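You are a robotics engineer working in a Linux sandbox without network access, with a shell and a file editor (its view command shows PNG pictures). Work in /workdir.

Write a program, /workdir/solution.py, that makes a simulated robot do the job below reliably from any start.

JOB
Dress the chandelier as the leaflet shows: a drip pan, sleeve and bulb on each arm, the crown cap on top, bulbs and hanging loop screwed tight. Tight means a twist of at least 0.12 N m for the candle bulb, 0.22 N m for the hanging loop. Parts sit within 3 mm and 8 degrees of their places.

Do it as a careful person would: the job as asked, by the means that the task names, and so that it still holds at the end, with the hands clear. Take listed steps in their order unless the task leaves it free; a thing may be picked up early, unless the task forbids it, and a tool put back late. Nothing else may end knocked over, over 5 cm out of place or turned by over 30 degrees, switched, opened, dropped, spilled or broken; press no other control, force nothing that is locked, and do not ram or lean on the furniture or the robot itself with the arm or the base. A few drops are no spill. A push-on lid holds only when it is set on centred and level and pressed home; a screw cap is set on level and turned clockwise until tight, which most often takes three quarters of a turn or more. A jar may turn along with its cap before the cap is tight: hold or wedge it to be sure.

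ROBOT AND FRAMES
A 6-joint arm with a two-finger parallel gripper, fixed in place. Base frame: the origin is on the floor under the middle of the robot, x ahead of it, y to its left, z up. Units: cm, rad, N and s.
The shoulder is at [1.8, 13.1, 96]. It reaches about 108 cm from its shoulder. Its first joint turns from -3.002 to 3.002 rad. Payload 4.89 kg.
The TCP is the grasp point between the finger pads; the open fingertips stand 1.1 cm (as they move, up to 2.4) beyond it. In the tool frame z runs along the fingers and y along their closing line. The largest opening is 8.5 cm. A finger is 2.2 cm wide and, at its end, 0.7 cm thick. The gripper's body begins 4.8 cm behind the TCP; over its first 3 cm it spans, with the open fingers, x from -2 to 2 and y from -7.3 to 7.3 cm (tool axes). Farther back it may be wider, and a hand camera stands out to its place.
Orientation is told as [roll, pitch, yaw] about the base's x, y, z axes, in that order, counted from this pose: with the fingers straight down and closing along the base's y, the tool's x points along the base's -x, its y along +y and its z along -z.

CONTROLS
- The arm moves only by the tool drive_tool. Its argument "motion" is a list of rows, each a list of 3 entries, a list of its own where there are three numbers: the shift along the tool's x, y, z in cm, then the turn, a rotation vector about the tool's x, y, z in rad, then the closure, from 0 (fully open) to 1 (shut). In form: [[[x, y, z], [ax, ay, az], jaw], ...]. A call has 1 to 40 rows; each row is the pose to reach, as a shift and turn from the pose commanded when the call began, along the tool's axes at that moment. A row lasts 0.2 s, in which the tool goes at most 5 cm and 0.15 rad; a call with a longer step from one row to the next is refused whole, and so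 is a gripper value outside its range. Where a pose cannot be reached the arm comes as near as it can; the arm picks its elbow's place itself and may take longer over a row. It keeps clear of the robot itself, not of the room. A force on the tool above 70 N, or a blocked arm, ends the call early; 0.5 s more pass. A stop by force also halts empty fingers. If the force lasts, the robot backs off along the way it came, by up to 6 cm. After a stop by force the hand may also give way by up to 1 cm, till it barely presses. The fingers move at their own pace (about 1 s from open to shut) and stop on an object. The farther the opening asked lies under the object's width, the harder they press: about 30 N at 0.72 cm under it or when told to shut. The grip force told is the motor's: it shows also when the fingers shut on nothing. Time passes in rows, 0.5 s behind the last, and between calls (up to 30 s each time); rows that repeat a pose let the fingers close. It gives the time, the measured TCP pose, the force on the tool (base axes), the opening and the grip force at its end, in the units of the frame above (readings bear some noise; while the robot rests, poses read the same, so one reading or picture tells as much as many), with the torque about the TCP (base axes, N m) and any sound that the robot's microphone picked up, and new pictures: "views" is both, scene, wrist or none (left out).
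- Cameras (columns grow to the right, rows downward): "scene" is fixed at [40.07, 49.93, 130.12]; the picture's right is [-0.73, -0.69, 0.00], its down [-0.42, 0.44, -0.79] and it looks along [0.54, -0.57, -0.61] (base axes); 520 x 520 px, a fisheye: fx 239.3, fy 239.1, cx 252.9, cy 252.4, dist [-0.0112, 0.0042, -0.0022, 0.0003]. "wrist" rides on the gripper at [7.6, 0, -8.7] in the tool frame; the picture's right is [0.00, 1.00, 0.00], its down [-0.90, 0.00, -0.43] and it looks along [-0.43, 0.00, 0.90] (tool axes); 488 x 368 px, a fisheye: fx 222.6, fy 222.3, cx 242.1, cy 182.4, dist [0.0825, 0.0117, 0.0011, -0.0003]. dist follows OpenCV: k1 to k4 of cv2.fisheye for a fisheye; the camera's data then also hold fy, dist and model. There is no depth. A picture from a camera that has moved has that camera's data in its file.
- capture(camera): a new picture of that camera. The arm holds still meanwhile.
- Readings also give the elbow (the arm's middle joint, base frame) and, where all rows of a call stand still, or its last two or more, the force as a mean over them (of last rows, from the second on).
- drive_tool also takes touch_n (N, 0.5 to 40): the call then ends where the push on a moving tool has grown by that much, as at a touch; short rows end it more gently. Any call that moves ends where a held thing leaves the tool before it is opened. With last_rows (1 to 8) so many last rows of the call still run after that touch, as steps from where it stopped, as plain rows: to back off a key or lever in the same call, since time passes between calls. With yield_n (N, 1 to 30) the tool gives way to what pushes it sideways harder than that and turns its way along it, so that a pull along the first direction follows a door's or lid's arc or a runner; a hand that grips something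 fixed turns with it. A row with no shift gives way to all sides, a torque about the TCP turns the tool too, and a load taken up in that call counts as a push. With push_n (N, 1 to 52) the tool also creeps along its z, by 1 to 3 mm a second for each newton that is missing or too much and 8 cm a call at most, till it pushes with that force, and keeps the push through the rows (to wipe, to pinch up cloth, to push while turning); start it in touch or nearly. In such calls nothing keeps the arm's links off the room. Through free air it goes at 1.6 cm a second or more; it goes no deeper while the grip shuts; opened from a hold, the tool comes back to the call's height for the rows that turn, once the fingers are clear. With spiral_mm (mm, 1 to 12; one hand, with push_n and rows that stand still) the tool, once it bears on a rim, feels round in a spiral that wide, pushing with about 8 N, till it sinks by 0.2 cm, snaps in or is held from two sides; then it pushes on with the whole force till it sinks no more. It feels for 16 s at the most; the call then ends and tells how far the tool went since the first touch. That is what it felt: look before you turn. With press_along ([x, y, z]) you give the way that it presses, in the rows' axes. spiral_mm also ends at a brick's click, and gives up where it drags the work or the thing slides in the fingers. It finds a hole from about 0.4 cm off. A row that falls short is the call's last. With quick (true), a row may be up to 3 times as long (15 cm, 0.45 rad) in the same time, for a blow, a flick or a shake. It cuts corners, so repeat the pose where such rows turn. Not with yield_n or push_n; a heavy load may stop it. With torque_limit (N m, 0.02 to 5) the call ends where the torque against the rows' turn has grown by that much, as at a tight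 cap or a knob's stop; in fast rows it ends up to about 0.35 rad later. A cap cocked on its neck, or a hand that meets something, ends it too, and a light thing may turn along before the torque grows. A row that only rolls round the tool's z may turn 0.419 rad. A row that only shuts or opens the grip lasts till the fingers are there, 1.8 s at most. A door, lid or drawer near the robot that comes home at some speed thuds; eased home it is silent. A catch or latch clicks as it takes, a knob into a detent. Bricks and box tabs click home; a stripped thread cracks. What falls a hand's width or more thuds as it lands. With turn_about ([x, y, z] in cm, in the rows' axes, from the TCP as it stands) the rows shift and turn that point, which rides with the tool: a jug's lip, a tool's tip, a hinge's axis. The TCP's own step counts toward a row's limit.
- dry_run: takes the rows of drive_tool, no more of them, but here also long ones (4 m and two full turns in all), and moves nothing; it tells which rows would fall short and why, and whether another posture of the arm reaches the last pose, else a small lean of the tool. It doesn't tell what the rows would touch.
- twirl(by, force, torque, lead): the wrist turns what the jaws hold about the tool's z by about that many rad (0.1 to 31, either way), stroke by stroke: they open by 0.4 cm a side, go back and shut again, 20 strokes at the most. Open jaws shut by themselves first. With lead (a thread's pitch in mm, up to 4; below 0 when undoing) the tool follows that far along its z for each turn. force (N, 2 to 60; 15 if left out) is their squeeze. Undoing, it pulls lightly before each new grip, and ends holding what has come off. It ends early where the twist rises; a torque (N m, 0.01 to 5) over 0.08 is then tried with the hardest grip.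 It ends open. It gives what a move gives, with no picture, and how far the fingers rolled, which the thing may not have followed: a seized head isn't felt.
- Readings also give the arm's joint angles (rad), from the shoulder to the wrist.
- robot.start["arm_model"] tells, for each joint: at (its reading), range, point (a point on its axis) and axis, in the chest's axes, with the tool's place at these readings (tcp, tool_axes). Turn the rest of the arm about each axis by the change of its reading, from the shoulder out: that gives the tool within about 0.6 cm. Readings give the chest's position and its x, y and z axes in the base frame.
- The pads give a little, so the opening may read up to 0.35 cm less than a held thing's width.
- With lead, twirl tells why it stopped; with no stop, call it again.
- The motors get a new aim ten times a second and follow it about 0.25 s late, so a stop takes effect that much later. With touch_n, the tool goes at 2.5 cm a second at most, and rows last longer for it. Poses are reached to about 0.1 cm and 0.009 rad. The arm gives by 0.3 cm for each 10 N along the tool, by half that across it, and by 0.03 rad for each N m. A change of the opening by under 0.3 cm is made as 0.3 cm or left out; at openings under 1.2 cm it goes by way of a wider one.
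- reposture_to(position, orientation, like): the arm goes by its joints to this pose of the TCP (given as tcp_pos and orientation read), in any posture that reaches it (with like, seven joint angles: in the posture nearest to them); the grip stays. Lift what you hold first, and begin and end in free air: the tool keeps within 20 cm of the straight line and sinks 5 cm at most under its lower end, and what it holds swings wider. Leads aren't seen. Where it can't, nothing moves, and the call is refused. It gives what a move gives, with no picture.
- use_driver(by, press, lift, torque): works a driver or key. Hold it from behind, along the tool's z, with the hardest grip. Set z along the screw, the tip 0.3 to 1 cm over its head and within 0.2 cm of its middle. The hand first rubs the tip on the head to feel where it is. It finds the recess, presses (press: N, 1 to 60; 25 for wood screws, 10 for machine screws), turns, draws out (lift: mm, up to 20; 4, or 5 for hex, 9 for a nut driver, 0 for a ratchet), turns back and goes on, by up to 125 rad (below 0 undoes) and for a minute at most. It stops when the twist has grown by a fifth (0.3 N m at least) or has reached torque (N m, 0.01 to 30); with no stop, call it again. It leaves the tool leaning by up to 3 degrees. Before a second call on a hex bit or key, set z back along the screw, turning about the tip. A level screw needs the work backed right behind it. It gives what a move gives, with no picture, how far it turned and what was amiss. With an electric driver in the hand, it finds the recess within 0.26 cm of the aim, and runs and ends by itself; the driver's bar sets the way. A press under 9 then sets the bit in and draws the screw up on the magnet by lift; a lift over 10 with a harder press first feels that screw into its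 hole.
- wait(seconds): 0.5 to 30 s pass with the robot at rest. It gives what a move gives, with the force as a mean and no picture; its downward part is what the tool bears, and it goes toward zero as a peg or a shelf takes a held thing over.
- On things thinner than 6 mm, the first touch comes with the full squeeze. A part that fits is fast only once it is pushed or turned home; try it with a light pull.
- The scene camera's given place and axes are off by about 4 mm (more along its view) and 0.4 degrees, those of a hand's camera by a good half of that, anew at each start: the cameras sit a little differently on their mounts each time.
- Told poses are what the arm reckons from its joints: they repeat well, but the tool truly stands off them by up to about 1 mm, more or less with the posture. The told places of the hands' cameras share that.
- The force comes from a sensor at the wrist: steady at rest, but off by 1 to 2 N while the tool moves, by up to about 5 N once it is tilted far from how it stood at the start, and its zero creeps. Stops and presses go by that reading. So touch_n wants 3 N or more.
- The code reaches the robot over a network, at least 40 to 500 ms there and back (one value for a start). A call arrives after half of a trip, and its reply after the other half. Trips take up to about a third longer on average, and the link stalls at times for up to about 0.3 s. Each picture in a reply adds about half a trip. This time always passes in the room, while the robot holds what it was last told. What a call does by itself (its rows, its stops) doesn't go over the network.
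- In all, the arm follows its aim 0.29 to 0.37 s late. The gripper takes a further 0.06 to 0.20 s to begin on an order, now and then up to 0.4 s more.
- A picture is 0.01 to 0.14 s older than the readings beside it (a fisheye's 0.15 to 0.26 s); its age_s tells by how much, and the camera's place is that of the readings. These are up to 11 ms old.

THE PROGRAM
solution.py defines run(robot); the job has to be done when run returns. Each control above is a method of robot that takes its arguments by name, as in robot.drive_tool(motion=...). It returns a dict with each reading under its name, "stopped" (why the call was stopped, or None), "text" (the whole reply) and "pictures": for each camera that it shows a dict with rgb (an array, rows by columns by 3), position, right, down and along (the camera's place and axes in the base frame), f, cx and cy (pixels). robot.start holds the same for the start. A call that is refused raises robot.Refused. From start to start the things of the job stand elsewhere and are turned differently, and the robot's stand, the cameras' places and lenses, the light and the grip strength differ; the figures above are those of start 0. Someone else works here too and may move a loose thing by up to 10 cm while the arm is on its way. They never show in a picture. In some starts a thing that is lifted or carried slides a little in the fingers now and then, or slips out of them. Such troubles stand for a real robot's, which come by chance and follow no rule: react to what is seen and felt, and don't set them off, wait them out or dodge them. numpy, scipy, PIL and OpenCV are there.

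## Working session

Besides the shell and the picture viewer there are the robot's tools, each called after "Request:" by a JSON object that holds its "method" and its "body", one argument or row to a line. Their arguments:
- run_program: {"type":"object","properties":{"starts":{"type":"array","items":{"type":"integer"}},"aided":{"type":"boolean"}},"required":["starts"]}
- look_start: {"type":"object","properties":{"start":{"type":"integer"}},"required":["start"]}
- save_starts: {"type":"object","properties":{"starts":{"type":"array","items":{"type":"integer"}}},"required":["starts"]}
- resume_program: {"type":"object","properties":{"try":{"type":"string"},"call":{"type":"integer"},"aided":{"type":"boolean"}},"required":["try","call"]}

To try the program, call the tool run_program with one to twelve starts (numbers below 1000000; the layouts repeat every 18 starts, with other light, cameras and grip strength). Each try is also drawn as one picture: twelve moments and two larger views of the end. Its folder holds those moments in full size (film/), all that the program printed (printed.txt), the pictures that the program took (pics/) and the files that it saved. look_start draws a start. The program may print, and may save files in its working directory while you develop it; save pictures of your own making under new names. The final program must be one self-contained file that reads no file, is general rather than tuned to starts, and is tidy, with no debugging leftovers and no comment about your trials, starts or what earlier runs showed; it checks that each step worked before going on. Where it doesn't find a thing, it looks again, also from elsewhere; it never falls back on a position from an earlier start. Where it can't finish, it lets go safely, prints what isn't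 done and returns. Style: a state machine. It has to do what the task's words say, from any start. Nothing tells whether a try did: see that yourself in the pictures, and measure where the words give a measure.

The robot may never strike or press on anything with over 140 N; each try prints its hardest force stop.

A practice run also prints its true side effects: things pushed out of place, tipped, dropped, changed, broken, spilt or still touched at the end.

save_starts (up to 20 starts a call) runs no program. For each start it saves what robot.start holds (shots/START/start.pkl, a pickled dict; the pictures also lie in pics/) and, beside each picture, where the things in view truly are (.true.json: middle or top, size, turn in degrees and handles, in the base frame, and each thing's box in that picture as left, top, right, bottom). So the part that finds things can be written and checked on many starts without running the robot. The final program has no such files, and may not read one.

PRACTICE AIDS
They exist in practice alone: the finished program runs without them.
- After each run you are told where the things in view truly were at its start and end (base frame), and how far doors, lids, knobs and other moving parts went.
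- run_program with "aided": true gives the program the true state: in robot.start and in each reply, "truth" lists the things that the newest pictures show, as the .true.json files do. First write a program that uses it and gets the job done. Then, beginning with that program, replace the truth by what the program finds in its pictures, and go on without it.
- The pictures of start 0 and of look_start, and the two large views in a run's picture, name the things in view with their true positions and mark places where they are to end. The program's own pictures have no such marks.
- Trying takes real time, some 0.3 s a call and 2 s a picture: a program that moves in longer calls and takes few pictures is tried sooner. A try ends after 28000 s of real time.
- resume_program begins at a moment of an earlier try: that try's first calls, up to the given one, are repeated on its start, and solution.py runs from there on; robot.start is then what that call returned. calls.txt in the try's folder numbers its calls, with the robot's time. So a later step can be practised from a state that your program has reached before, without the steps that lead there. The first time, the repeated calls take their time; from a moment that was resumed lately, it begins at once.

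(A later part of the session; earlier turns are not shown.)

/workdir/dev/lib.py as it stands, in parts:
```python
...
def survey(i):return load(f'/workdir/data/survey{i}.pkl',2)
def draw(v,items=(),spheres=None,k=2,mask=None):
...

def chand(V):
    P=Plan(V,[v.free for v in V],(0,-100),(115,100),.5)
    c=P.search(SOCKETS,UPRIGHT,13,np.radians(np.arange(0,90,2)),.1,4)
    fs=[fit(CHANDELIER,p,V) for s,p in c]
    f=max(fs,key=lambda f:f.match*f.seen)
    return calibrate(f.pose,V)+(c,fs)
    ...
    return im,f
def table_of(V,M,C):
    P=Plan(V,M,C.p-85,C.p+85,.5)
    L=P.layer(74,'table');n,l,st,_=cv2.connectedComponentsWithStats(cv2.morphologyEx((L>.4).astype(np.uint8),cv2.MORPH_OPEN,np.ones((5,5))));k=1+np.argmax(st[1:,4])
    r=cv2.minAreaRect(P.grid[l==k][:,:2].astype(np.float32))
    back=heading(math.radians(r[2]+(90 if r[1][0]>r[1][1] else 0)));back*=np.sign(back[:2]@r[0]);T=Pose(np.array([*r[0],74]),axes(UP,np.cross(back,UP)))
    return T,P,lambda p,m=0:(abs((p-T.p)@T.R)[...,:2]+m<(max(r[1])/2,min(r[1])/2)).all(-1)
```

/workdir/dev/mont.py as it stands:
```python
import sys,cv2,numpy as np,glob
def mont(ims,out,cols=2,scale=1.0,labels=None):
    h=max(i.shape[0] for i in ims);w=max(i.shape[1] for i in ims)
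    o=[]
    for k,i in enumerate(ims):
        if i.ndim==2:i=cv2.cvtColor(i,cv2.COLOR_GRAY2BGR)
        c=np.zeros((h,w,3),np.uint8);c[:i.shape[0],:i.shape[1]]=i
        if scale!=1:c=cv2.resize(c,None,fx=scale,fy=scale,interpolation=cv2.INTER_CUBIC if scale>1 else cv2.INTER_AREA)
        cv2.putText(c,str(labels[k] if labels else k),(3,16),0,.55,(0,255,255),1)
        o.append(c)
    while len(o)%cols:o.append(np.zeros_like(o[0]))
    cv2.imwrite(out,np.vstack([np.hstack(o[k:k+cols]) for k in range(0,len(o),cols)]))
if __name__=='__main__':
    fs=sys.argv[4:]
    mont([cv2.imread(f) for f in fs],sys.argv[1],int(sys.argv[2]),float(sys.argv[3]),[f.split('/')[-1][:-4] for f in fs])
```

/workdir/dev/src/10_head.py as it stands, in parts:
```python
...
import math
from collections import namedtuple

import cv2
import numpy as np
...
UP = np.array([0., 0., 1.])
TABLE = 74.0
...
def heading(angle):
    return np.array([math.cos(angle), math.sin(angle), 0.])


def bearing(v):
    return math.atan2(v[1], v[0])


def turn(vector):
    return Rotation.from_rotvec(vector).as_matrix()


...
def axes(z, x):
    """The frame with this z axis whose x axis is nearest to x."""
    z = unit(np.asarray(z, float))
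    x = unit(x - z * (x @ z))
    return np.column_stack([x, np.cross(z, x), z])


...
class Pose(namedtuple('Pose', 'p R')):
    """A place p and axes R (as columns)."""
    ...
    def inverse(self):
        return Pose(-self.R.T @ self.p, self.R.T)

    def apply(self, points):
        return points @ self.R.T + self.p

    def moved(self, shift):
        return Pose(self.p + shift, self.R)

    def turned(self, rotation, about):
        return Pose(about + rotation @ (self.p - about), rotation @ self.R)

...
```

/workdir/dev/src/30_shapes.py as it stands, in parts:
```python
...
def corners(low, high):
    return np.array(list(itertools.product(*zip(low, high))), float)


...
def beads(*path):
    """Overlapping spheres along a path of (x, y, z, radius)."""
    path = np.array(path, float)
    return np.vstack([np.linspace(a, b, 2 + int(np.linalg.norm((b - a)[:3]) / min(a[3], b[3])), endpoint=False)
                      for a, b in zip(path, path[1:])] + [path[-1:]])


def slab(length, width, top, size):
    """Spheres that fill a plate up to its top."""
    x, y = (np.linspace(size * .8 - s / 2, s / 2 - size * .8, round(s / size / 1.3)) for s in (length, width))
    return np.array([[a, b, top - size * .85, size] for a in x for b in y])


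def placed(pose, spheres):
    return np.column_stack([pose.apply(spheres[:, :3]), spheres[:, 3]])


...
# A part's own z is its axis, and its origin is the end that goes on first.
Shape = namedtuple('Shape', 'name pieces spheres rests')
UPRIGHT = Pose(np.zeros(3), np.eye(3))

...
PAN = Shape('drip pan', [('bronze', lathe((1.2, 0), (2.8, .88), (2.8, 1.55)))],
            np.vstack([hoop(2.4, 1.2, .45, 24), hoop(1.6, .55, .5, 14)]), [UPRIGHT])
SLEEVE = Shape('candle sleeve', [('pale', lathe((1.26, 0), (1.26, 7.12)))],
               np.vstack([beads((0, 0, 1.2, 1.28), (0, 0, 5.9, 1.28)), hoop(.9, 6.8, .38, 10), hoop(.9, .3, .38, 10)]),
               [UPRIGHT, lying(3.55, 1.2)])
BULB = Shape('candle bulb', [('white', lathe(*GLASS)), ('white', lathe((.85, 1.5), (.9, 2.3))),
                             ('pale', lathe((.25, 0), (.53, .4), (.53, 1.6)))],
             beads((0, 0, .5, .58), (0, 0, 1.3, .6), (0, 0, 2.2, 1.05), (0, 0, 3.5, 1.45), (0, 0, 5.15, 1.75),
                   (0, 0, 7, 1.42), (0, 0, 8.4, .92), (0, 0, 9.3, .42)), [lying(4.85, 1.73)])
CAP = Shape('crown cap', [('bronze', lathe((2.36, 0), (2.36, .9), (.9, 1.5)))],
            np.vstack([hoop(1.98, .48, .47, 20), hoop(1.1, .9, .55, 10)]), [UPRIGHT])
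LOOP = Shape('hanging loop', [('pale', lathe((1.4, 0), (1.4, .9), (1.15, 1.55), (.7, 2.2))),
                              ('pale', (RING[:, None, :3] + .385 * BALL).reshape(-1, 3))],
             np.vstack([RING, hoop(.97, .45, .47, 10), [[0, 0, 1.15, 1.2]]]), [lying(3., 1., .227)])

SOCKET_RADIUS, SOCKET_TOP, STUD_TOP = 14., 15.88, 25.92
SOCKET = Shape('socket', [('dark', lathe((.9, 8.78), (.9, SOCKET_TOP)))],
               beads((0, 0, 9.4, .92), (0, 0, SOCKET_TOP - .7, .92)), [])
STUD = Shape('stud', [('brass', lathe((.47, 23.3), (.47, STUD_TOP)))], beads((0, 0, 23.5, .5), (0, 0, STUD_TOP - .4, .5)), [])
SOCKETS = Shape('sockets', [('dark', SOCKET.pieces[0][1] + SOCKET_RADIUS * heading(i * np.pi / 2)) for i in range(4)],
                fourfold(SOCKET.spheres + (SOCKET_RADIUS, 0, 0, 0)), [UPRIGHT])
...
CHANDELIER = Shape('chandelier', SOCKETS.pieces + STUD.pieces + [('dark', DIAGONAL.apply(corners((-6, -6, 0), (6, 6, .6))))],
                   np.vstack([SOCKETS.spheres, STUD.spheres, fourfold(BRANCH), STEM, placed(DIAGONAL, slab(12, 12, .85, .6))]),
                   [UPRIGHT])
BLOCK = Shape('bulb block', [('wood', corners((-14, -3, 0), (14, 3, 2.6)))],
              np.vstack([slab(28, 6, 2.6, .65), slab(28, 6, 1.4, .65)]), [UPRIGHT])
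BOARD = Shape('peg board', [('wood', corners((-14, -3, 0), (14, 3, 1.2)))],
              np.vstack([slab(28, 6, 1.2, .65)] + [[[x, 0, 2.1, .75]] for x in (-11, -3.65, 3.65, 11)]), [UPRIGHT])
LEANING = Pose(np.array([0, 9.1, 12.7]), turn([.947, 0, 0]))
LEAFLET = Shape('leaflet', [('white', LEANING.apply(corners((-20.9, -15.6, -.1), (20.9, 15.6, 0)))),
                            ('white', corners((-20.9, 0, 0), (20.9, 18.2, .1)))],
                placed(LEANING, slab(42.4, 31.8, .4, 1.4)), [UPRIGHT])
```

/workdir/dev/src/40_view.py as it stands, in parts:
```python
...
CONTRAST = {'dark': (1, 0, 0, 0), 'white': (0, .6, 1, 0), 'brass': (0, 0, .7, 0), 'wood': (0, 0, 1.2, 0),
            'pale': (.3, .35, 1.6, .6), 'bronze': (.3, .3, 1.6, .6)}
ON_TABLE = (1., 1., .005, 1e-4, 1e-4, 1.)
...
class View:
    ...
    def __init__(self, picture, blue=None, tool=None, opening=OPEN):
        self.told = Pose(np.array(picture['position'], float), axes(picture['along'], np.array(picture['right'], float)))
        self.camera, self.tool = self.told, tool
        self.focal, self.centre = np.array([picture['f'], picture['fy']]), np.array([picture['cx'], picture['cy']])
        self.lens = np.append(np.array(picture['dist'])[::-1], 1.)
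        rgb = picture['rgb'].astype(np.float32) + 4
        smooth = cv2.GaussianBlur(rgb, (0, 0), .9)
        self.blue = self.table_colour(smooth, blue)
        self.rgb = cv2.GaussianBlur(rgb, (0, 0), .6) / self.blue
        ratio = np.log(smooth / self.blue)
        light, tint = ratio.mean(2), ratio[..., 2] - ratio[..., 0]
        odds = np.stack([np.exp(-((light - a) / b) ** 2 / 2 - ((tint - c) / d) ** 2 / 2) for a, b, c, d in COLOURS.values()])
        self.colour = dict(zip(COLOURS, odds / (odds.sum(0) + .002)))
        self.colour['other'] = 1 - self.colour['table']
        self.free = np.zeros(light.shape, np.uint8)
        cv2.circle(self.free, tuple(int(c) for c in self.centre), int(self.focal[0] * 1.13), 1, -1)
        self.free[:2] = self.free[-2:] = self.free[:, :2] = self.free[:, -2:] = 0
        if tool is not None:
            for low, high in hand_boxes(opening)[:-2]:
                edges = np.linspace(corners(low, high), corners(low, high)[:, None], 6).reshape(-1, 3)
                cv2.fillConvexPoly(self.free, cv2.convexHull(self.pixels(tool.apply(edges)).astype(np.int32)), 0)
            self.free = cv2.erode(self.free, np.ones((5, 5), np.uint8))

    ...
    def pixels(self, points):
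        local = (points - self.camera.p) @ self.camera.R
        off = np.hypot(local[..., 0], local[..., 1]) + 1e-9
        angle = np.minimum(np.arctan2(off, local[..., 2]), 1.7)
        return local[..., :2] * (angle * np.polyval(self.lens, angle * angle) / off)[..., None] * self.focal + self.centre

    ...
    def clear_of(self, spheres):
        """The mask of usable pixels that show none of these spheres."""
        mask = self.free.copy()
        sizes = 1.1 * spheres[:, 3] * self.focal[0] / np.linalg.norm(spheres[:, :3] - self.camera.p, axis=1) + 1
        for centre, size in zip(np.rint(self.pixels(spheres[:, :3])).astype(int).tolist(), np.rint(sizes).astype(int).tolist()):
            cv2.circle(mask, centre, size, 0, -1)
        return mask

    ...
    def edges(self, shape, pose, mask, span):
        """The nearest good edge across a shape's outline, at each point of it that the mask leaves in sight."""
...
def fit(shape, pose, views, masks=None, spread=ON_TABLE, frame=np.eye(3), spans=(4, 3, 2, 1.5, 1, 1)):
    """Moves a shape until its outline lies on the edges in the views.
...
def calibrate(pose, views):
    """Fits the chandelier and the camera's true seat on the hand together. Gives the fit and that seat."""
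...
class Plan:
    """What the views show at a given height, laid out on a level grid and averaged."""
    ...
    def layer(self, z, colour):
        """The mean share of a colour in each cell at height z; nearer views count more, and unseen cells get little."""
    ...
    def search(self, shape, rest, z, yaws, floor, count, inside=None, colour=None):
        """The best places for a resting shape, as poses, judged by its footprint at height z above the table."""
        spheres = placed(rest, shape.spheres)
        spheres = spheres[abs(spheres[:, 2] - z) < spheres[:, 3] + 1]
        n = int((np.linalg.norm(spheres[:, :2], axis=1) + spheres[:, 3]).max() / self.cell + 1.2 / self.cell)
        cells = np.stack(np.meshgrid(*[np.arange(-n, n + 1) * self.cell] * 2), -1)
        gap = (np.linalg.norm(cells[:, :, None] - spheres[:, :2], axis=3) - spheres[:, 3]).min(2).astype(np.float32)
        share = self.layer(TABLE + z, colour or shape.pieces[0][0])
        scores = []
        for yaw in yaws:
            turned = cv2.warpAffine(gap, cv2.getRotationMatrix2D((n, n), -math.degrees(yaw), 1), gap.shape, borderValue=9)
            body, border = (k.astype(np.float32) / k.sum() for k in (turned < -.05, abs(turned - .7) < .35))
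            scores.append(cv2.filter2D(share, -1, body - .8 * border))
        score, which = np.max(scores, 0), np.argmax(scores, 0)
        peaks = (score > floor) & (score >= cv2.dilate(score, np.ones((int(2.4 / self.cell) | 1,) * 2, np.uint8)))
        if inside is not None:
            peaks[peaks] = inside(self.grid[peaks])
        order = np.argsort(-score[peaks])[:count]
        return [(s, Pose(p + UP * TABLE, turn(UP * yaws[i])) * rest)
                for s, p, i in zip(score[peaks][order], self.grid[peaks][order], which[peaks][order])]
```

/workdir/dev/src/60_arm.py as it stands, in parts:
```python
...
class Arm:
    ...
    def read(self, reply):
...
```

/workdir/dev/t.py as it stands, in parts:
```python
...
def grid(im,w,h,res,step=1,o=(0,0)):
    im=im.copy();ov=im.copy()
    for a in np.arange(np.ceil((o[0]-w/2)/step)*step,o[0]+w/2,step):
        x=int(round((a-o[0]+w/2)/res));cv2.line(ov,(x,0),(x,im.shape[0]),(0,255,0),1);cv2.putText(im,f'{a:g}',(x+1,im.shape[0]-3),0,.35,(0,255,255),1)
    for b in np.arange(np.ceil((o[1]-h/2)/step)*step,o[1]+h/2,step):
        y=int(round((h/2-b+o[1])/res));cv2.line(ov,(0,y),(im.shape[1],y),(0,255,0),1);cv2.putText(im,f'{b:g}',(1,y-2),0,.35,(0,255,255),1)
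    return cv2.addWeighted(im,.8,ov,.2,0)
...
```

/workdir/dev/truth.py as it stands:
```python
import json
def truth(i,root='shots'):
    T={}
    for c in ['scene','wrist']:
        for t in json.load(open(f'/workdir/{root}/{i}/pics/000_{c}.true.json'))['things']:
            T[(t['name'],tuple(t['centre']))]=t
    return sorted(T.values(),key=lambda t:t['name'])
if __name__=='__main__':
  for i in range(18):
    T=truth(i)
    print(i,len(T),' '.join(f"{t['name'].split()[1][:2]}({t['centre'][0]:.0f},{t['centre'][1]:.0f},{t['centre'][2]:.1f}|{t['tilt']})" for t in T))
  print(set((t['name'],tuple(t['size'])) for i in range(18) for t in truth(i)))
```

```bash
cd /workdir/dev; cat >> lib.py <<'E'
def scene(i):
    V=survey(i);f,seat,_,_=chand(V);C=f.pose
    sp=[placed(C,CHANDELIER.spheres)];M=[v.clear_of(sp[0]) for v in V];fixed=[(CHANDELIER,C)]
    T,P,inside=table_of(V,M,C)
    for s,p in P.search(BLOCK,UPRIGHT,2,np.radians(np.arange(0,180,5)),.45,2,inside):
        g,Q=max([(fit(Q,p,V,M,spans=(6,4,3,2,1,1)),Q) for Q in(BLOCK,BOARD)],key=lambda f:f[0].match);sp.append(placed(g.pose,Q.spheres));fixed.append((Q,g.pose))
    M=[v.clear_of(np.vstack(sp)) for v in V]
    P=Plan(V,M,C.p-85,C.p+85,.5)
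    for s,p in P.search(LEAFLET,UPRIGHT,0,bearing(T.R[:,0])+np.radians(np.arange(-60,61,3)),.1,1,lambda p:inside(p,12),'other'):
        fixed.append((LEAFLET,fit(LEAFLET,p,V,M,spread=(3,3,.005,1e-4,1e-4,1),spans=(12,8,6,4,3,2,1,1)).pose))
    return V,T,inside,fixed
MID={'drip pan':.8,'candle sleeve':3.55,'candle bulb':4.85,'crown cap':.75,'hanging loop':3.}
E
cat > t5.py <<'E'
from lib import *
for i in eval(sys.argv[1]):
    V,T,inside,fixed=scene(i);t=time.time()
    sp=np.vstack([placed(p,S.spheres) for S,p in fixed if S in(CHANDELIER,LEAFLET) or 0] ) if 0 else np.vstack([placed(p,S.spheres) for S,p in fixed if S.name in('chandelier','leaflet')]);sp=sp[sp[:,2]>74.6]
    M=[v.clear_of(sp) for v in V];cs=T.apply(corners((-60,-36,0),(60,20,0)))
    P=Plan(V,M,cs.min(0),cs.max(0),.3);out=f'{i}'
    def ground(p):
        for S,q in fixed:
            l=abs(q.inverse().apply(p))
            if S.name=='peg board' and l[0]<14 and l[1]<3:return 1.2
            if S.name=='chandelier' and l[0]+l[1]<8.5:return .75
        return 0
    for S,rest,z,yaws,n in((PAN,UPRIGHT,1.1,[0],7),(CAP,UPRIGHT,1,[0],7),(SLEEVE,UPRIGHT,5,[0],9),(SLEEVE,SLEEVE.rests[1],1.3,np.arange(12)*np.pi/12,6),(BULB,BULB.rests[0],1.75,np.arange(30)*np.pi/15,7),(LOOP,LOOP.rests[0],1,np.arange(24)*np.pi/12,6)):
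        out+=f'\n  {S.name[-6:]:6}'
        for s,p in P.search(S,rest,z,yaws,.05,n,lambda p:inside(p,-1)):
            if S is SLEEVE and z==5:p=p.moved(UP*ground(p.p))
            g=fit(S,p,V,M);c=g.pose.apply(UP*MID[S.name])
            d,th=min(((np.linalg.norm(c-th['centre']),th['name']) for th in truth(i)))
            out+=f" {'*' if d<.5 and th==S.name else th.split()[1][0] if d<4 else '-'}{s:.2f}/{g.match:.2f}"+(f'({d:.1f})' if .25<d<4 and th==S.name else '')
    print(out,f'{time.time()-t:.1f}')
E
python3 t5.py 'range(0,18,2)'
```

```text
0
  ip pan *0.61/0.90 *0.55/0.88 *0.54/0.90 *0.53/0.78 c0.28/0.35 -0.20/0.02 -0.19/0.10
  wn cap p0.65/0.50 p0.62/0.52 p0.58/0.48 *0.53/0.83 p0.51/0.51 -0.28/0.17 -0.23/0.18
  sleeve *0.46/0.89 *0.44/0.88 *0.43/0.85 -0.43/0.07 *0.40/0.91 -0.37/0.00 l0.31/0.43 -0.29/0.31 -0.29/0.11
  sleeve l0.50/0.42 -0.44/0.51 -0.43/0.47 s0.42/0.38(3.3) s0.39/0.37(3.4) -0.39/0.30
  e bulb *0.72/0.92 b0.65/0.82(0.6) b0.64/0.76(0.8) *0.63/0.91 -0.17/0.18 -0.16/0.19 -0.16/0.16
  g loop *0.75/0.96 s0.45/0.42 s0.43/0.35 s0.41/0.34 s0.39/0.35 -0.38/0.37 2.0
2
  ip pan *0.69/0.92 *0.63/0.90 *0.59/0.89 *0.59/0.89 c0.39/0.37 -0.28/0.25 -0.21/0.24
  wn cap p0.70/0.40 *0.69/0.82 p0.64/0.49 p0.64/0.52 p0.62/0.53 -0.33/0.26 -0.25/0.28
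  sleeve -0.47/0.12 *0.46/0.90 *0.45/0.86 -0.44/0.03 *0.41/0.84 -0.38/0.01 -0.37/0.14 *0.36/0.80 -0.33/0.02
  sleeve l0.49/0.43 -0.48/0.38 -0.47/0.47 -0.46/0.34 -0.46/0.14 -0.45/0.45
  e bulb b0.74/0.85(0.6) b0.70/0.81(0.7) *0.67/0.93 *0.63/0.91 -0.52/0.43 -0.50/0.39 -0.46/0.42
  g loop *0.74/0.95 s0.45/0.40 s0.44/0.38 s0.43/0.43 l0.43/0.33(2.2) s0.42/0.33 2.7
4
  ip pan *0.69/0.92 *0.66/0.87 *0.65/0.90 *0.64/0.88 c0.36/0.30 -0.20/0.24 -0.20/0.24
  wn cap p0.70/0.47 p0.67/0.54 p0.66/0.52 p0.65/0.46 *0.64/0.76 -0.23/0.31 -0.22/0.22
  sleeve -0.51/0.13 -0.45/0.16 *0.39/0.94 *0.39/0.94 -0.36/0.10 *0.36/0.91 -0.36/0.05 -0.35/0.02 -0.34/0.08
  sleeve -0.51/0.46 -0.48/0.47 -0.48/0.47 -0.44/0.17 -0.43/0.42 -0.40/0.44
  e bulb *0.79/0.92 *0.79/0.94 b0.76/0.83(0.8) *0.73/0.91 -0.13/0.31 -0.12/0.51 l0.10/0.25
  g loop *0.67/0.88 -0.43/0.44 -0.43/0.41 -0.39/0.29 s0.39/0.27 l0.38/0.35(2.3) 2.5
6
  ip pan *0.65/0.91 *0.61/0.91 *0.54/0.88 *0.54/0.89 c0.32/0.31 -0.16/0.15 p0.16/0.12(3.1)
  wn cap p0.68/0.51 p0.64/0.47 *0.60/0.81 p0.60/0.56 p0.59/0.55 -0.19/0.10 -0.18/0.31
  sleeve *0.47/0.84 *0.47/0.91 *0.45/0.81 -0.44/0.21 -0.44/0.11 -0.42/0.20 -0.42/0.15 *0.39/0.77 -0.38/0.02
  sleeve l0.49/0.49 -0.45/0.39 s0.44/0.41(3.3) -0.44/0.47 -0.43/0.37 -0.43/0.53
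  e bulb b0.83/0.82(0.7) *0.80/0.92 *0.74/0.92 *0.73/0.85 -0.52/0.48 -0.49/0.50 -0.46/0.55
  g loop *0.77/0.92 s0.42/0.43 s0.41/0.32 s0.40/0.32 s0.40/0.40 s0.39/0.34 1.9
8
  ip pan *0.67/0.88 *0.66/0.84 *0.63/0.86 *0.60/0.89(0.3) c0.33/0.33 -0.15/0.22 -0.15/0.06
  wn cap p0.69/0.50 p0.66/0.49 p0.64/0.52 p0.64/0.54 *0.60/0.83 -0.19/0.26 s0.18/0.29
  sleeve -0.51/0.18 -0.49/0.12 *0.44/0.90(0.3) *0.40/0.93 -0.37/0.11 -0.37/0.02 -0.36/0.24 *0.35/0.87(0.3) -0.35/0.06
  sleeve -0.60/0.59 -0.48/0.47 -0.47/0.35 -0.47/0.46 s0.42/0.35(3.2) -0.40/0.39
  e bulb *0.79/0.95 b0.78/0.78(0.5) *0.75/0.93 *0.75/0.92 -0.09/0.44 -0.09/0.10 -0.09/0.11
  g loop *0.65/0.92(0.3) s0.46/0.33 -0.45/0.47 s0.45/0.37 -0.43/0.38 -0.40/0.37 2.2
10
  ip pan *0.64/0.90 *0.53/0.86 *0.52/0.90 *0.47/0.83 c0.32/0.30 -0.26/0.21 p0.22/0.12(3.5)
  wn cap p0.65/0.44 *0.62/0.78 p0.59/0.53 p0.56/0.51 p0.51/0.57 -0.27/0.20 -0.20/0.12
  sleeve s0.68/0.63(0.5) *0.56/0.91 -0.48/0.14 -0.42/0.19 -0.35/0.15 -0.35/0.02 -0.33/0.04 -0.33/0.03 -0.32/0.13
  sleeve s0.58/0.55(3.5) -0.49/0.44 s0.47/0.42(3.4) -0.47/0.46 l0.46/0.48 -0.46/0.43
  e bulb *0.77/0.93 b0.74/0.77(0.8) *0.67/0.87 *0.63/0.89 s0.57/0.44 s0.48/0.34 -0.28/0.32
  g loop *0.74/0.91 s0.50/0.42 s0.45/0.37 -0.43/0.43 s0.41/0.25 -0.41/0.28 2.0
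12
  ip pan *0.66/0.91 *0.60/0.85 *0.52/0.84 *0.52/0.83 c0.32/0.28 -0.25/0.11 -0.23/0.32
  wn cap p0.67/0.46 p0.63/0.49 *0.60/0.86 p0.59/0.63 p0.57/0.57 -0.31/0.40 -0.30/0.14
  sleeve *0.46/0.79 *0.45/0.55(0.3) -0.42/0.04 *0.41/0.87 *0.40/0.83 -0.37/0.01 -0.36/0.01 -0.36/0.03 -0.33/0.01
  sleeve -0.47/0.23 -0.45/0.56 s0.43/0.56(3.6) l0.42/0.45 -0.37/0.07 s0.35/0.39(3.4)
  e bulb *0.77/0.95 *0.77/0.93 b0.76/0.81(0.6) *0.66/0.87 -0.48/0.44 -0.45/0.46 -0.44/0.32
  g loop *0.76/0.88 s0.40/0.37 s0.38/0.39 l0.38/0.23(3.4) -0.37/0.15 -0.36/0.45 1.6
14
  ip pan *0.62/0.90 *0.59/0.85 *0.58/0.84 *0.56/0.87 c0.28/0.32 -0.23/0.08 -0.19/0.16
  wn cap p0.68/0.48 p0.66/0.53 p0.63/0.56 p0.61/0.51 *0.52/0.84 -0.27/0.15 -0.15/0.14
  sleeve *0.55/0.86 -0.43/0.12 -0.42/0.17 *0.42/0.92 *0.41/0.86 *0.34/0.44 -0.31/0.11 -0.28/0.18 s0.26/0.32(3.6)
  sleeve l0.51/0.46 -0.49/0.43 -0.47/0.55 s0.43/0.46(3.3) s0.41/0.47(3.2) -0.40/0.34
  e bulb b0.75/0.82(0.8) b0.75/0.82(0.8) *0.74/0.94 *0.64/0.93 -0.46/0.31 -0.36/0.24 -0.32/0.29
  g loop *0.74/0.94(0.3) s0.43/0.40 s0.43/0.40 l0.40/0.25(3.6) s0.40/0.34 s0.37/0.30 1.2
16
  ip pan *0.69/0.87 *0.65/0.86 *0.58/0.88 *0.54/0.88 c0.35/0.28 -0.20/0.24 p0.16/0.12(3.2)
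  wn cap p0.70/0.51 p0.67/0.53 *0.64/0.79 p0.60/0.52 p0.58/0.58 -0.26/0.11 -0.17/0.25
  sleeve -0.53/0.13 *0.43/0.92 -0.42/0.09 *0.42/0.75 *0.42/0.93 -0.41/0.07 -0.39/0.00 *0.39/0.91 -0.39/0.03
  sleeve -0.51/0.49 -0.50/0.53 -0.49/0.50 l0.47/0.43 -0.47/0.38 -0.46/0.47
  e bulb b0.84/0.82(0.7) *0.71/0.94 *0.69/0.95 *0.65/0.93 -0.09/0.09 -0.09/0.00 -0.08/0.17
  g loop *0.76/0.94 -0.44/0.38 -0.43/0.41 -0.42/0.46 -0.42/0.35 s0.40/0.31 2.5
```

```bash
cd /workdir/dev; python3 - <<'E'
s=open('src/40_view.py').read()
s=s.replace("        self.colour['other'] = 1 - self.colour['table']\n","        self.colour.update(other=1 - self.colour['table'], pale=self.colour['pale'] + .7 * self.colour['white'])\n")
open('src/40_view.py','w').write(s)
E
cat > src/50_world.py <<'E'
# ---------------------------------------------------------------- what is where

class Thing:
    def __init__(self, shape, pose):
        self.shape, self.pose = shape, pose
        self.failures = 0

    @property
    def spheres(self):
        return placed(self.pose, self.shape.spheres)

    @property
    def middle(self):
        return self.spheres[:, :3].mean(0)


def reversed_pose(shape, pose):
    """The pose of a lying part that is turned end for end."""
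    return pose.turned(turn(UP * np.pi), pose.apply(UP * (shape.spheres[:, 2].max() + .4) / 2 + UP * .3 * (shape is BULB)))


def touching(a, b):
    """How far two sets of spheres stay apart; below zero where they overlap."""
    return (np.linalg.norm(a[:, None, :3] - b[:, :3], axis=2) - a[:, None, 3] - b[:, 3]).min()


class World:
    """The table, the chandelier, the furnishings and the parts, as last seen."""
    SEARCHES = [(BULB, 0, 1.75, 15, .35), (PAN, 0, 1.1, 1, .25), (CAP, 0, 1., 1, .25),
                (SLEEVE, 0, 5., 1, .2), (SLEEVE, 1, 1.3, 12, .3), (LOOP, 0, 1., 24, .3)]

    def __init__(self):
        self.chandelier = self.table = self.half = None
        self.furnishings, self.loose, self.fitted = [], [], []

    def things(self, without=None):
        return [t for t in [self.chandelier] + self.furnishings + self.fitted + self.loose if t is not without]

    def spheres(self, without=None):
        return np.vstack([t.spheres for t in self.things(without)])

    def masks(self, views, things):
        """For each view the pixels that these things leave clear; the chandelier's flat foot hides nothing."""
        spheres = np.vstack([t.spheres[t.spheres[:, 2] > TABLE + .6 * (t is self.chandelier)] for t in things])
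        return [view.clear_of(spheres) for view in views]

    def on_table(self, points, margin=0.):
        return (abs((points - self.table.p) @ self.table.R)[..., :2] + margin < self.half).all(-1)

    def ground(self, point):
        """The height of whatever bears a thing at this place."""
        x, y, _ = abs(self.chandelier.pose.inverse().apply(point))
        tops = [t.shape.pieces[0][1][:, 2].max() for t in self.furnishings
                if t.shape is not LEAFLET and (abs(t.pose.inverse().apply(point))[:2] < (14, 3)).all()]
        return TABLE + max(tops + [.75 * (x + y < 8.5)])

    def find_chandelier(self, views):
        plan = Plan(views, [v.free for v in views], (-60, -110), (120, 110), .5)
        fits = [fit(CHANDELIER, pose, views) for pose in plan.search(SOCKETS, UPRIGHT, 13, np.radians(np.arange(0, 90, 2)), .3, 4)]
        fits = [f for f in fits if f.match > .4 and f.seen > 1]
        if fits:
            self.chandelier = Thing(CHANDELIER, max(fits, key=lambda f: f.match).pose)
        return bool(fits)

    def find_furnishings(self, views):
        """The table's edges, the two wooden racks and the leaflet."""
        centre, self.furnishings = self.chandelier.pose.p, []
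        masks = self.masks(views, [self.chandelier] + self.fitted)
        plan = Plan(views, masks, centre - 85, centre + 85, .5)
        patch = cv2.morphologyEx(np.uint8(plan.layer(TABLE, 'table') > .4), cv2.MORPH_OPEN, np.ones((5, 5)))
        _, labels, stats, _ = cv2.connectedComponentsWithStats(patch)
        middle, size, angle = cv2.minAreaRect(np.float32(plan.grid[labels == 1 + stats[1:, 4].argmax()][:, :2]))
        back = heading(math.radians(angle + 90 * (size[0] > size[1])))
        self.table = Pose(np.array([*middle, TABLE]), axes(UP, np.cross(back, UP) * np.sign(back[:2] @ middle)))
        self.half = np.array([max(size), min(size)]) / 2
        for pose in plan.search(BLOCK, UPRIGHT, 2, np.radians(np.arange(0, 180, 5)), .42, 4, self.on_table):
            found, shape = max(((fit(s, pose, views, masks, spans=(6, 4, 3, 2, 1, 1)), s) for s in (BLOCK, BOARD)), key=lambda f: f[0].match)
            if found.match > .5 and all(t.shape is not shape for t in self.furnishings):
                self.furnishings.append(Thing(shape, found.pose))
        masks = self.masks(views, [self.chandelier] + self.fitted + self.furnishings)
        plan = Plan(views, masks, centre - 85, centre + 85, .5)
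        yaws = bearing(self.table.R[:, 0]) + np.radians(np.arange(-60, 61, 3))
        fits = [fit(LEAFLET, pose, views, masks, (3, 3, .005, 1e-4, 1e-4, 1), spans=(12, 8, 6, 4, 3, 2, 1, 1))
                for pose in plan.search(LEAFLET, UPRIGHT, 0, yaws, .4, 3, lambda p: self.on_table(p, 12), 'other')]
        self.furnishings += [Thing(LEAFLET, f.pose) for f in sorted(fits, key=lambda f: -f.match)[:1]]

    def measure(self, shape, pose, views, masks):
        """Fits a resting part; one that stands on something else may stand at any height."""
        raised = placed(pose, shape.spheres)[:, 2].min() > TABLE + .8 or abs(pose.R[2, 2]) > .9 and pose.p[2] > TABLE + .3
        return fit(shape, pose, views, masks, (1, 1, .1, .01, .01, 1) if raised else ON_TABLE)

    def find_parts(self, views):
        """All parts that are not yet on the chandelier. Gives the names of those that stay missing."""
        tall = [self.chandelier] + self.fitted + [t for t in self.furnishings if t.shape is LEAFLET]
        masks = self.masks(views, tall)
        reach = self.table.apply(corners((*-self.half, 0), (*self.half, 0)))
        plan, candidates = Plan(views, masks, reach.min(0) - 3, reach.max(0) + 3, .3), []
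        wanted = [shape for shape in ORDER]
        for thing in self.fitted:
            wanted.remove(thing.shape)
        for shape, rest, z, turns, floor in (s for s in self.SEARCHES if s[0] in wanted):
            yaws = np.arange(turns) * (2 if shape is LOOP else 1) * np.pi / turns
            for pose in plan.search(shape, shape.rests[rest], z, yaws, floor, 24 if z > 3 else 12, lambda p: self.on_table(p, -1)):
                pose = pose.moved(UP * (self.ground(pose.apply(shape.spheres[:, :3].mean(0))) - TABLE))
                for start in [pose] + [reversed_pose(shape, pose)] * (shape is BULB):
                    candidates.append((shape, self.measure(shape, start, views, masks)))
        self.loose = []
        for threshold in (.72, .55):
            for shape, found in sorted(candidates, key=lambda c: -c[1].match):
                thing = Thing(shape, found.pose)
                if found.match > threshold and found.seen > .8 and shape in wanted and touching(thing.spheres, self.spheres()) > -.8:
                    self.loose.append(thing)
                    wanted.remove(shape)
            masks = self.masks(views, tall + self.loose)
            candidates = [(s, self.measure(s, f.pose, views, masks)) for s, f in candidates if s in wanted and f.match > .25]
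        return [shape.name for shape in wanted]
E
python3 - <<'E'
s=open('/workdir/dev/src/30_shapes.py').read()
s=s.replace("Shape = namedtuple('Shape', 'name pieces spheres rests')\n","@dataclass(eq=False)\nclass Shape:\n    name: str\n    pieces: list\n    spheres: np.ndarray\n    rests: list\n\n\n")
s=s.replace("\nSOCKET_RADIUS, SOCKET_TOP","ORDER = [PAN] * 4 + [SLEEVE] * 4 + [BULB] * 4 + [CAP, LOOP]\n\nSOCKET_RADIUS, SOCKET_TOP")
open('/workdir/dev/src/30_shapes.py','w').write(s)
s=open('/workdir/dev/src/10_head.py').read()
s=s.replace("from collections import namedtuple\n","from collections import namedtuple\nfrom dataclasses import dataclass\n")
open('/workdir/dev/src/10_head.py','w').write(s)
s=open('/workdir/dev/src/40_view.py').read()
s=s.replace("""        return [(s, Pose(p + UP * TABLE, turn(UP * yaws[i])) * rest)
                for s, p, i in zip(score[peaks][order], self.grid[peaks][order], which[peaks][order])]""","""        return [Pose(p + UP * TABLE, turn(UP * yaws[i])) * rest for p, i in zip(self.grid[peaks][order], which[peaks][order])]""")
open('/workdir/dev/src/40_view.py','w').write(s)
s=open('/workdir/dev/lib.py').read()
a=s.index("def chand(V)");b=s.index("KIND=");s=s[:a]+s[b:]
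a=s.index("def table_of");b=s.index("MID=");s=s[:a]+s[b:]
s+='''
def world_of(i):
    V=survey(i);W=World();assert W.find_chandelier(V)
    f,seat=calibrate(W.chandelier.pose,V);W.chandelier.pose=f.pose;W.find_furnishings(V)
    return V,W,W.find_parts(V)
'''
open('/workdir/dev/lib.py','w').write(s)
E
cat > t5.py <<'E'
from lib import *
out={}
for i in eval(sys.argv[1]):
    t=time.time();V,W,miss=world_of(i);o=f'{i} {len(W.furnishings)} {miss} {time.time()-t:.1f}s'
    for th in W.loose:
        c=th.pose.apply(UP*MID[th.shape.name]);d,n=min(((np.linalg.norm(c-t['centre']),t['name']) for t in truth(i)))
        m=W.measure(th.shape,th.pose,V,W.masks(V,[t for t in W.things(th) if t.shape not in(BLOCK,BOARD)]))
        o+=f" {th.shape.name.split()[1][0]}{m.match:.2f}"+(f'!({d:.1f})' if d>.33 or n!=th.shape.name else '')
    print(o,flush=True)
    f=lambda ts:[(t.shape.name,t.pose.p,t.pose.R) for t in ts]
    pickle.dump((f([W.chandelier]),f(W.furnishings),f(W.loose),tuple(W.table),W.half),open(f'../data/world{i}.pkl','wb'))
E
python3 t5.py 'range(0,18,2)' > /tmp/a & python3 t5.py 'range(1,18,2)' > /tmp/b; wait; sort -n /tmp/a /tmp/b
```

```text
0 3 [] 5.5s l0.96 b0.93 s0.91 b0.93 p0.90 b0.91 p0.90 s0.89 s0.88 p0.89 s0.85 b0.88 c0.83 p0.78
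1 3 [] 6.8s b0.94 s0.93 b0.93 s0.92 s0.92 b0.92 l0.92 b0.91 p0.88 p0.88 s0.87 p0.87 p0.85 c0.69
2 3 [] 6.8s l0.95 b0.94 b0.94 b0.93 p0.92 b0.92 p0.91 s0.89 p0.89 p0.89 s0.88 s0.86 s0.84 c0.82
3 3 [] 6.0s l0.95 b0.94 b0.94 b0.93 p0.93 b0.91 s0.91 s0.89 p0.89 s0.88 p0.88 p0.82 c0.80 s0.68
4 3 [] 5.3s s0.95 b0.94 s0.94 b0.92 p0.92 b0.91 s0.91 p0.90 b0.90 p0.88 l0.88 s0.88 p0.87 c0.76
5 3 [] 5.0s p0.93 b0.93 p0.93 p0.92 l0.92 s0.92 b0.91 s0.90 s0.90 p0.89 b0.87 b0.93 c0.81 s0.90
6 3 [] 4.5s l0.92 b0.92 b0.92 p0.91 s0.91 p0.91 p0.89 p0.88 b0.87 b0.87 s0.86 c0.81 s0.81 s0.78
7 3 [] 4.8s b0.95 b0.94 b0.93 l0.89 s0.87 s0.88 s0.88 p0.87 b0.88 p0.87 s0.87 p0.84 p0.84 c0.67
8 3 [] 5.1s b0.96 b0.95 s0.93 b0.93 b0.94 l0.92 s0.90 p0.88 p0.88 s0.92 p0.86 p0.84 c0.83 s0.83
9 3 [] 5.5s b0.96 l0.94 b0.94 b0.93 b0.93 s0.92 p0.91 s0.90 p0.89 p0.88 p0.87 s0.85 s0.84 c0.83
10 3 ['candle sleeve'] 5.0s b0.94 s0.92 l0.91 p0.90 p0.90 b0.91 b0.89 b0.88 p0.86 s0.85 s0.84 p0.83 c0.78
11 3 [] 4.9s l0.96 b0.95 b0.94 s0.93 p0.91 s0.90 p0.90 p0.90 b0.90 s0.89 p0.88 b0.94 s0.93 c0.78
12 3 [] 5.0s b0.95 b0.93 p0.91 b0.89 l0.88 b0.88 s0.87 c0.85 p0.85 p0.84 p0.83 s0.83 s0.80 s0.57
13 3 [] 4.9s b0.95 b0.94 b0.94 l0.93 s0.93 p0.92 b0.92 p0.91 p0.90 p0.90 s0.89 s0.83 c0.81 s0.79
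14 3 [] 4.0s b0.96 b0.95 l0.94 b0.93 s0.92 b0.92 p0.90 s0.92 p0.87 s0.88 p0.85 c0.84 p0.89 s0.55!(15.9)
15 3 [] 4.8s b0.94 b0.93 b0.93 s0.92 p0.92 p0.92 p0.90 l0.90 p0.88 s0.88 s0.85 c0.80 b0.79 s0.58!(22.3)
16 3 [] 5.6s b0.95 b0.95 l0.94 b0.94 b0.93 s0.93 s0.92 s0.90 p0.89 p0.88 p0.87 p0.86 c0.79 s0.76
17 3 [] 5.8s b0.94 s0.94 b0.94 l0.91 s0.91 p0.90 s0.93 p0.90 p0.88 p0.87 b0.91 c0.78 s0.90 b0.77
```

```bash
cd /workdir/dev; cat > t6.py <<'E'
from lib import *
ims=[]
for i,c in ((15,(61,-30.1,75.15)),(14,(92.4,-19,74.75)),(12,(81.8,-54.6,75.15)),(10,(52.2,-17,74))):
    V,W,miss=world_of(i);c=np.array(c)
    M=W.masks(V,[W.chandelier]+[t for t in W.furnishings if t.shape is LEAFLET])
    print([t.middle for t in W.loose if t.shape is SLEEVE],W.ground(c))
    ps=[Pose(c,np.eye(3))] if i!=10 else [Pose(c,turn(UP*a))*SLEEVE.rests[1] for a in np.arange(12)*np.pi/12]
    f=max((W.measure(SLEEVE,p,V,M) for p in ps),key=lambda f:f.match);print(i,f.pose.p,f.match,f.seen)
    o=sorted(zip(V,M),key=lambda vm:-vm[0].edges(SLEEVE,f.pose,vm[0].free,1).seen/np.linalg.norm(vm[0].camera.p-c))
    for v,m in o[:6]:
        im=draw(v,[(SLEEVE,f.pose,(0,255,0))],k=4,mask=m);u=(v.pixels(f.pose.apply(UP*3.5))*4).astype(int)
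        ims.append(cv2.getRectSubPix(im,(300,300),tuple(map(float,u)))[::-1,::-1].copy())
mont(ims,'m.png',6,1)
E
python3 t6.py
```

```text
[array([60.554, -8.947, 77.551]), array([ 42.046, -21.575,  77.55 ]), array([ 49.859, -32.383,  77.55 ]), array([ 88.712, -33.415,  75.2  ])] 75.2
15 [ 60.944 -29.99   75.266] 0.6329262993280184 9.0
[array([95.847, -5.847, 77.55 ]), array([ 92.221, -18.884,  78.361]), array([ 82.887, -11.921,  77.55 ]), array([111.715,  -4.977,  75.2  ])] 74.0
14 [ 92.211 -18.872  74.805] 0.8940417053576233 2.4274886286803126
[array([ 96.802, -27.88 ,  77.55 ]), array([ 74.585, -31.555,  77.55 ]), array([ 81.494, -26.068,  77.55 ]), array([ 81.965, -54.756,  78.851])] 75.2
12 [ 81.992 -54.77   75.215] 0.5545351990525814 4.412903225806452
[array([71.208, -8.272, 77.55 ]), array([63.416, -6.605, 75.2  ]), array([ 52.311, -16.932,  75.2  ])] 74.0
10 [ 55.862 -16.554  75.2  ] 0.8396036093095095 2.9294685990338163
```

View /workdir/dev/m.png

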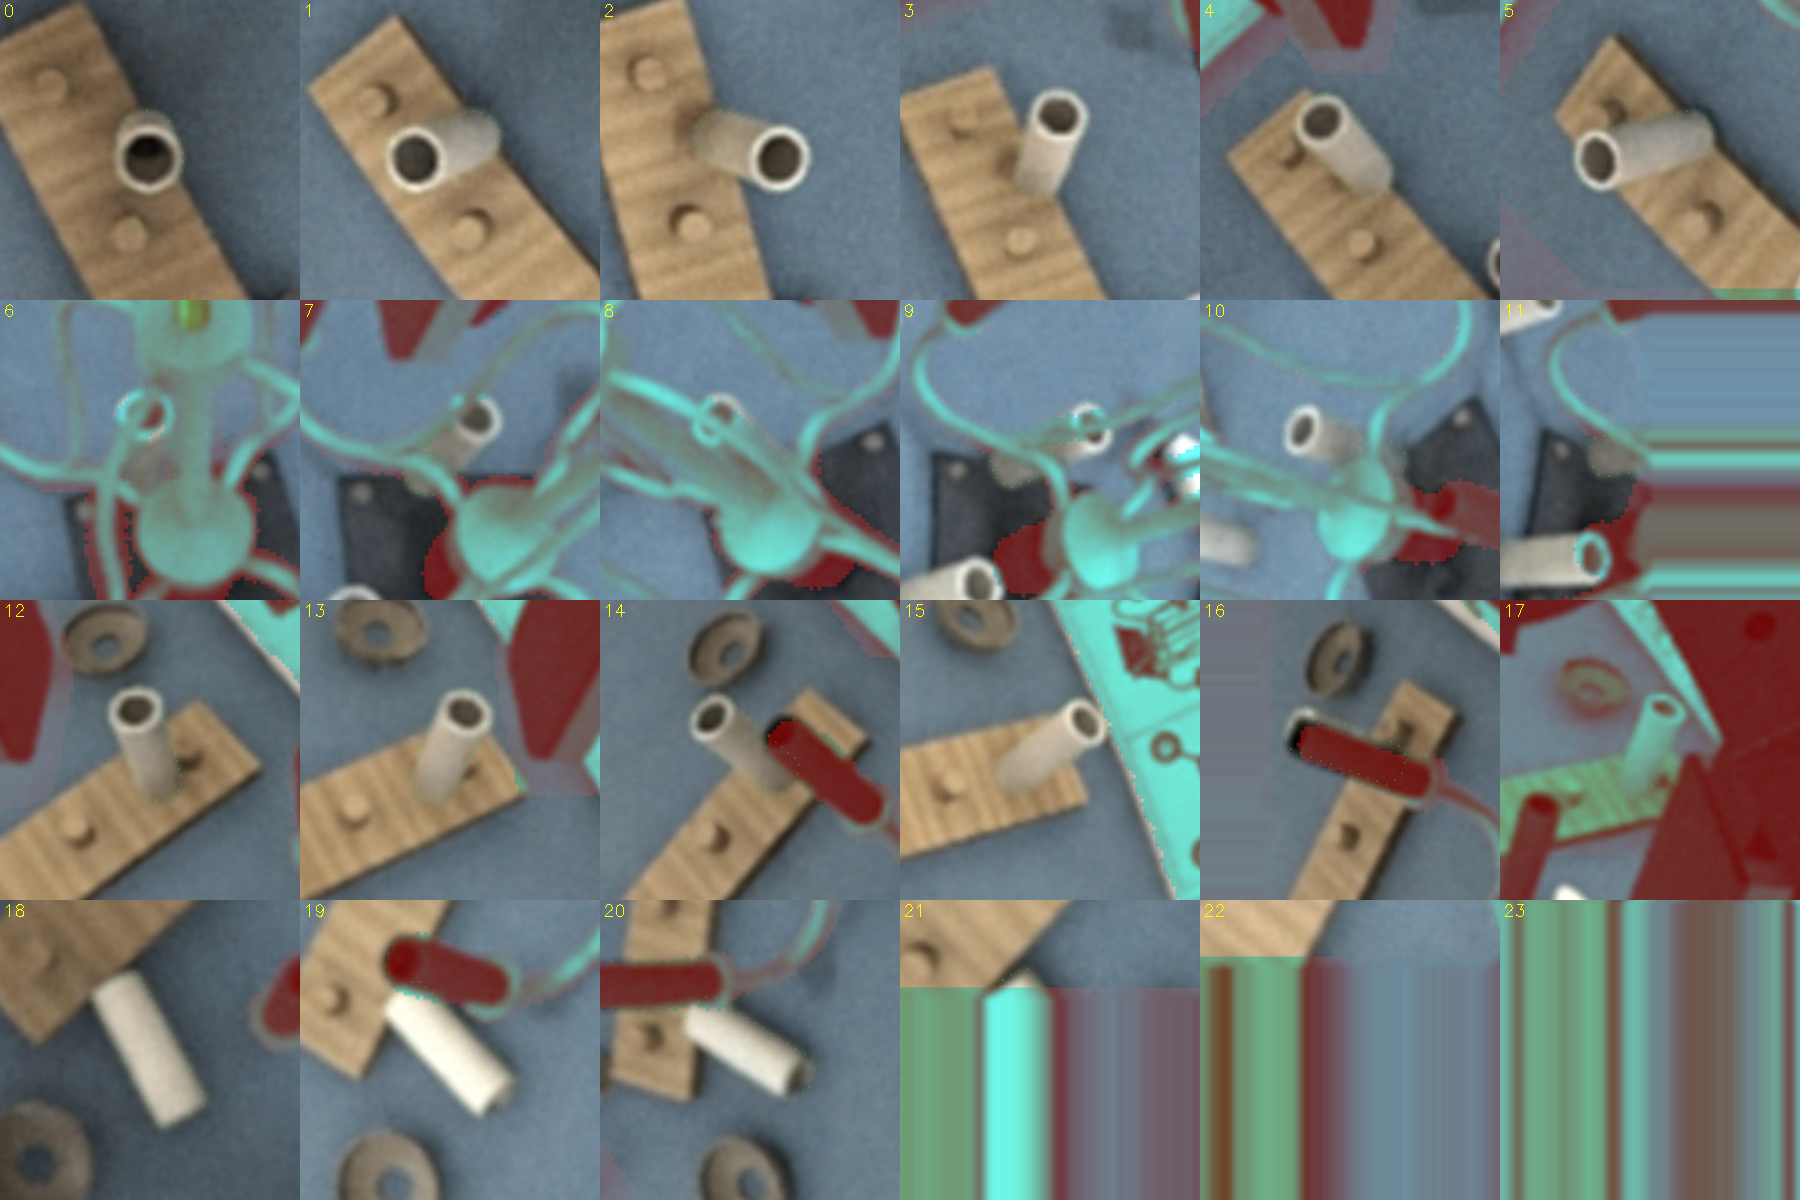

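```bash
cd /workdir/dev; python3 - <<'E'
s=open('src/50_world.py').read()
s=s.replace('''    def ground(self, point):
        """The height of whatever bears a thing at this place."""''','''    def ground(self, point):
        """The height of the highest thing that may bear a part at this place."""''')
s=s.replace("< (14, 3)).all()]","< (15, 4)).all()]").replace("x + y < 8.5","x + y < 9.9")
s=s.replace('''                pose = pose.moved(UP * (self.ground(pose.apply(shape.spheres[:, :3].mean(0))) - TABLE))
                for start in [pose] + [reversed_pose(shape, pose)] * (shape is BULB):
                    candidates.append((shape, self.measure(shape, start, views, masks)))
''','''                lifts = {0., self.ground(Thing(shape, pose).middle) - TABLE}
                for start, lift in itertools.product([pose] + [reversed_pose(shape, pose)] * (shape is BULB), lifts):
                    candidates.append((shape, self.measure(shape, start.moved(UP * lift), views, masks)))
''')
open('src/50_world.py','w').write(s)
s=open('src/40_view.py').read()
s=s.replace("'pale': (.3, .35, 1.6, .6)","'pale': (.3, .35, 1.6, 1.2)")
open('src/40_view.py','w').write(s)
s=open('src/30_shapes.py').read()
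s=s.replace("placed(LEANING, slab(42.4, 31.8, .4, 1.4)), [UPRIGHT])","np.vstack([placed(LEANING, slab(42.4, 31.8, .4, 1.4)), beads((-20, 2, 0, 1.3), (-20, 17.5, 0, 1.3)),\n                           beads((20, 2, 0, 1.3), (20, 17.5, 0, 1.3))]), [UPRIGHT])")
s=s.replace("beads((0, 0, 9.4, .92), (0, 0, SOCKET_TOP - .7, .92))","beads((0, 0, 9.4, .95), (0, 0, SOCKET_TOP - .45, .95))")
open('src/30_shapes.py','w').write(s)
s=open('src/50_world.py').read()
s=s.replace("t.spheres[t.spheres[:, 2] > TABLE + .6 * (t is self.chandelier)]","t.spheres[t.spheres[:, 2] > TABLE + .6] if t is self.chandelier else t.spheres")
open('src/50_world.py','w').write(s)
E
python3 t5.py 'range(0,18,2)' > /tmp/a & python3 t5.py 'range(1,18,2)' > /tmp/b; wait; sort -n /tmp/a /tmp/b
```

```text
0 3 [] 5.1s l0.96 b0.93 b0.93 s0.91 b0.91 p0.90 p0.90 s0.89 p0.89 s0.88 s0.85 b0.88 c0.83 p0.78
1 3 [] 6.1s b0.94 s0.93 b0.93 s0.92 b0.92 l0.92 s0.92 b0.91 p0.88 p0.88 s0.87 p0.87 p0.86 c0.69
2 3 [] 5.6s l0.95 b0.94 b0.93 b0.93 b0.92 p0.92 p0.91 p0.89 s0.89 p0.89 s0.87 s0.86 s0.84 c0.82
3 3 [] 4.3s l0.95 b0.94 b0.94 b0.93 p0.93 b0.91 s0.90 s0.89 p0.89 s0.87 p0.89 p0.82 c0.80 s0.75
4 3 [] 5.9s s0.95 s0.94 b0.94 b0.92 p0.92 s0.91 b0.91 p0.90 b0.90 s0.88 p0.88 l0.88 p0.87 c0.76
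5 3 [] 5.1s p0.93 b0.93 p0.93 p0.92 l0.92 s0.92 b0.91 s0.90 s0.90 p0.89 b0.87 b0.94 c0.81 s0.90
6 3 [] 4.8s l0.92 b0.92 b0.92 p0.91 s0.91 p0.91 p0.89 p0.88 b0.87 b0.87 s0.87 s0.82 c0.81 s0.80
7 3 [] 4.7s b0.95 b0.94 b0.93 l0.89 s0.88 s0.87 s0.88 b0.88 p0.87 s0.88 p0.87 p0.84 p0.84 c0.67
8 3 [] 6.3s b0.96 b0.95 s0.93 b0.93 b0.94 l0.92 s0.90 p0.88 p0.88 s0.91 p0.86 p0.84 c0.83 s0.83
9 3 [] 6.1s b0.96 l0.94 b0.94 b0.93 b0.93 s0.92 p0.91 s0.90 p0.89 p0.88 p0.87 s0.86 s0.85 c0.83
10 3 ['candle sleeve'] 6.5s b0.94 b0.92 s0.92 l0.91 p0.90 p0.90 b0.91 b0.88 p0.86 s0.85 s0.84 p0.83 c0.77
11 3 [] 5.9s l0.96 b0.95 b0.94 s0.94 p0.91 s0.91 p0.90 p0.90 b0.90 s0.88 p0.88 b0.94 s0.92 c0.78
12 3 [] 4.8s b0.95 b0.93 p0.91 b0.90 l0.88 b0.88 s0.86 c0.86 p0.85 p0.84 s0.83 p0.83 s0.81 s0.66
13 3 [] 4.5s b0.95 b0.94 b0.94 l0.93 s0.93 p0.92 b0.92 p0.91 p0.90 p0.90 s0.88 s0.84 s0.82 c0.81
14 3 ['candle sleeve'] 3.7s b0.96 b0.95 l0.94 b0.94 s0.92 b0.92 p0.90 s0.91 p0.87 s0.88 p0.85 c0.84 p0.88
15 3 [] 4.3s b0.94 b0.93 b0.93 s0.92 p0.92 p0.92 p0.90 l0.90 p0.88 s0.87 s0.86 c0.80 b0.79 s0.67
16 3 [] 5.7s b0.95 b0.95 l0.94 b0.95 b0.94 s0.94 s0.92 s0.91 p0.89 p0.88 p0.87 p0.86 c0.79 s0.79
17 3 [] 6.2s b0.94 s0.94 b0.94 l0.91 s0.91 p0.90 p0.90 s0.93 p0.88 p0.87 s0.90 b0.91 c0.78 b0.77
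```

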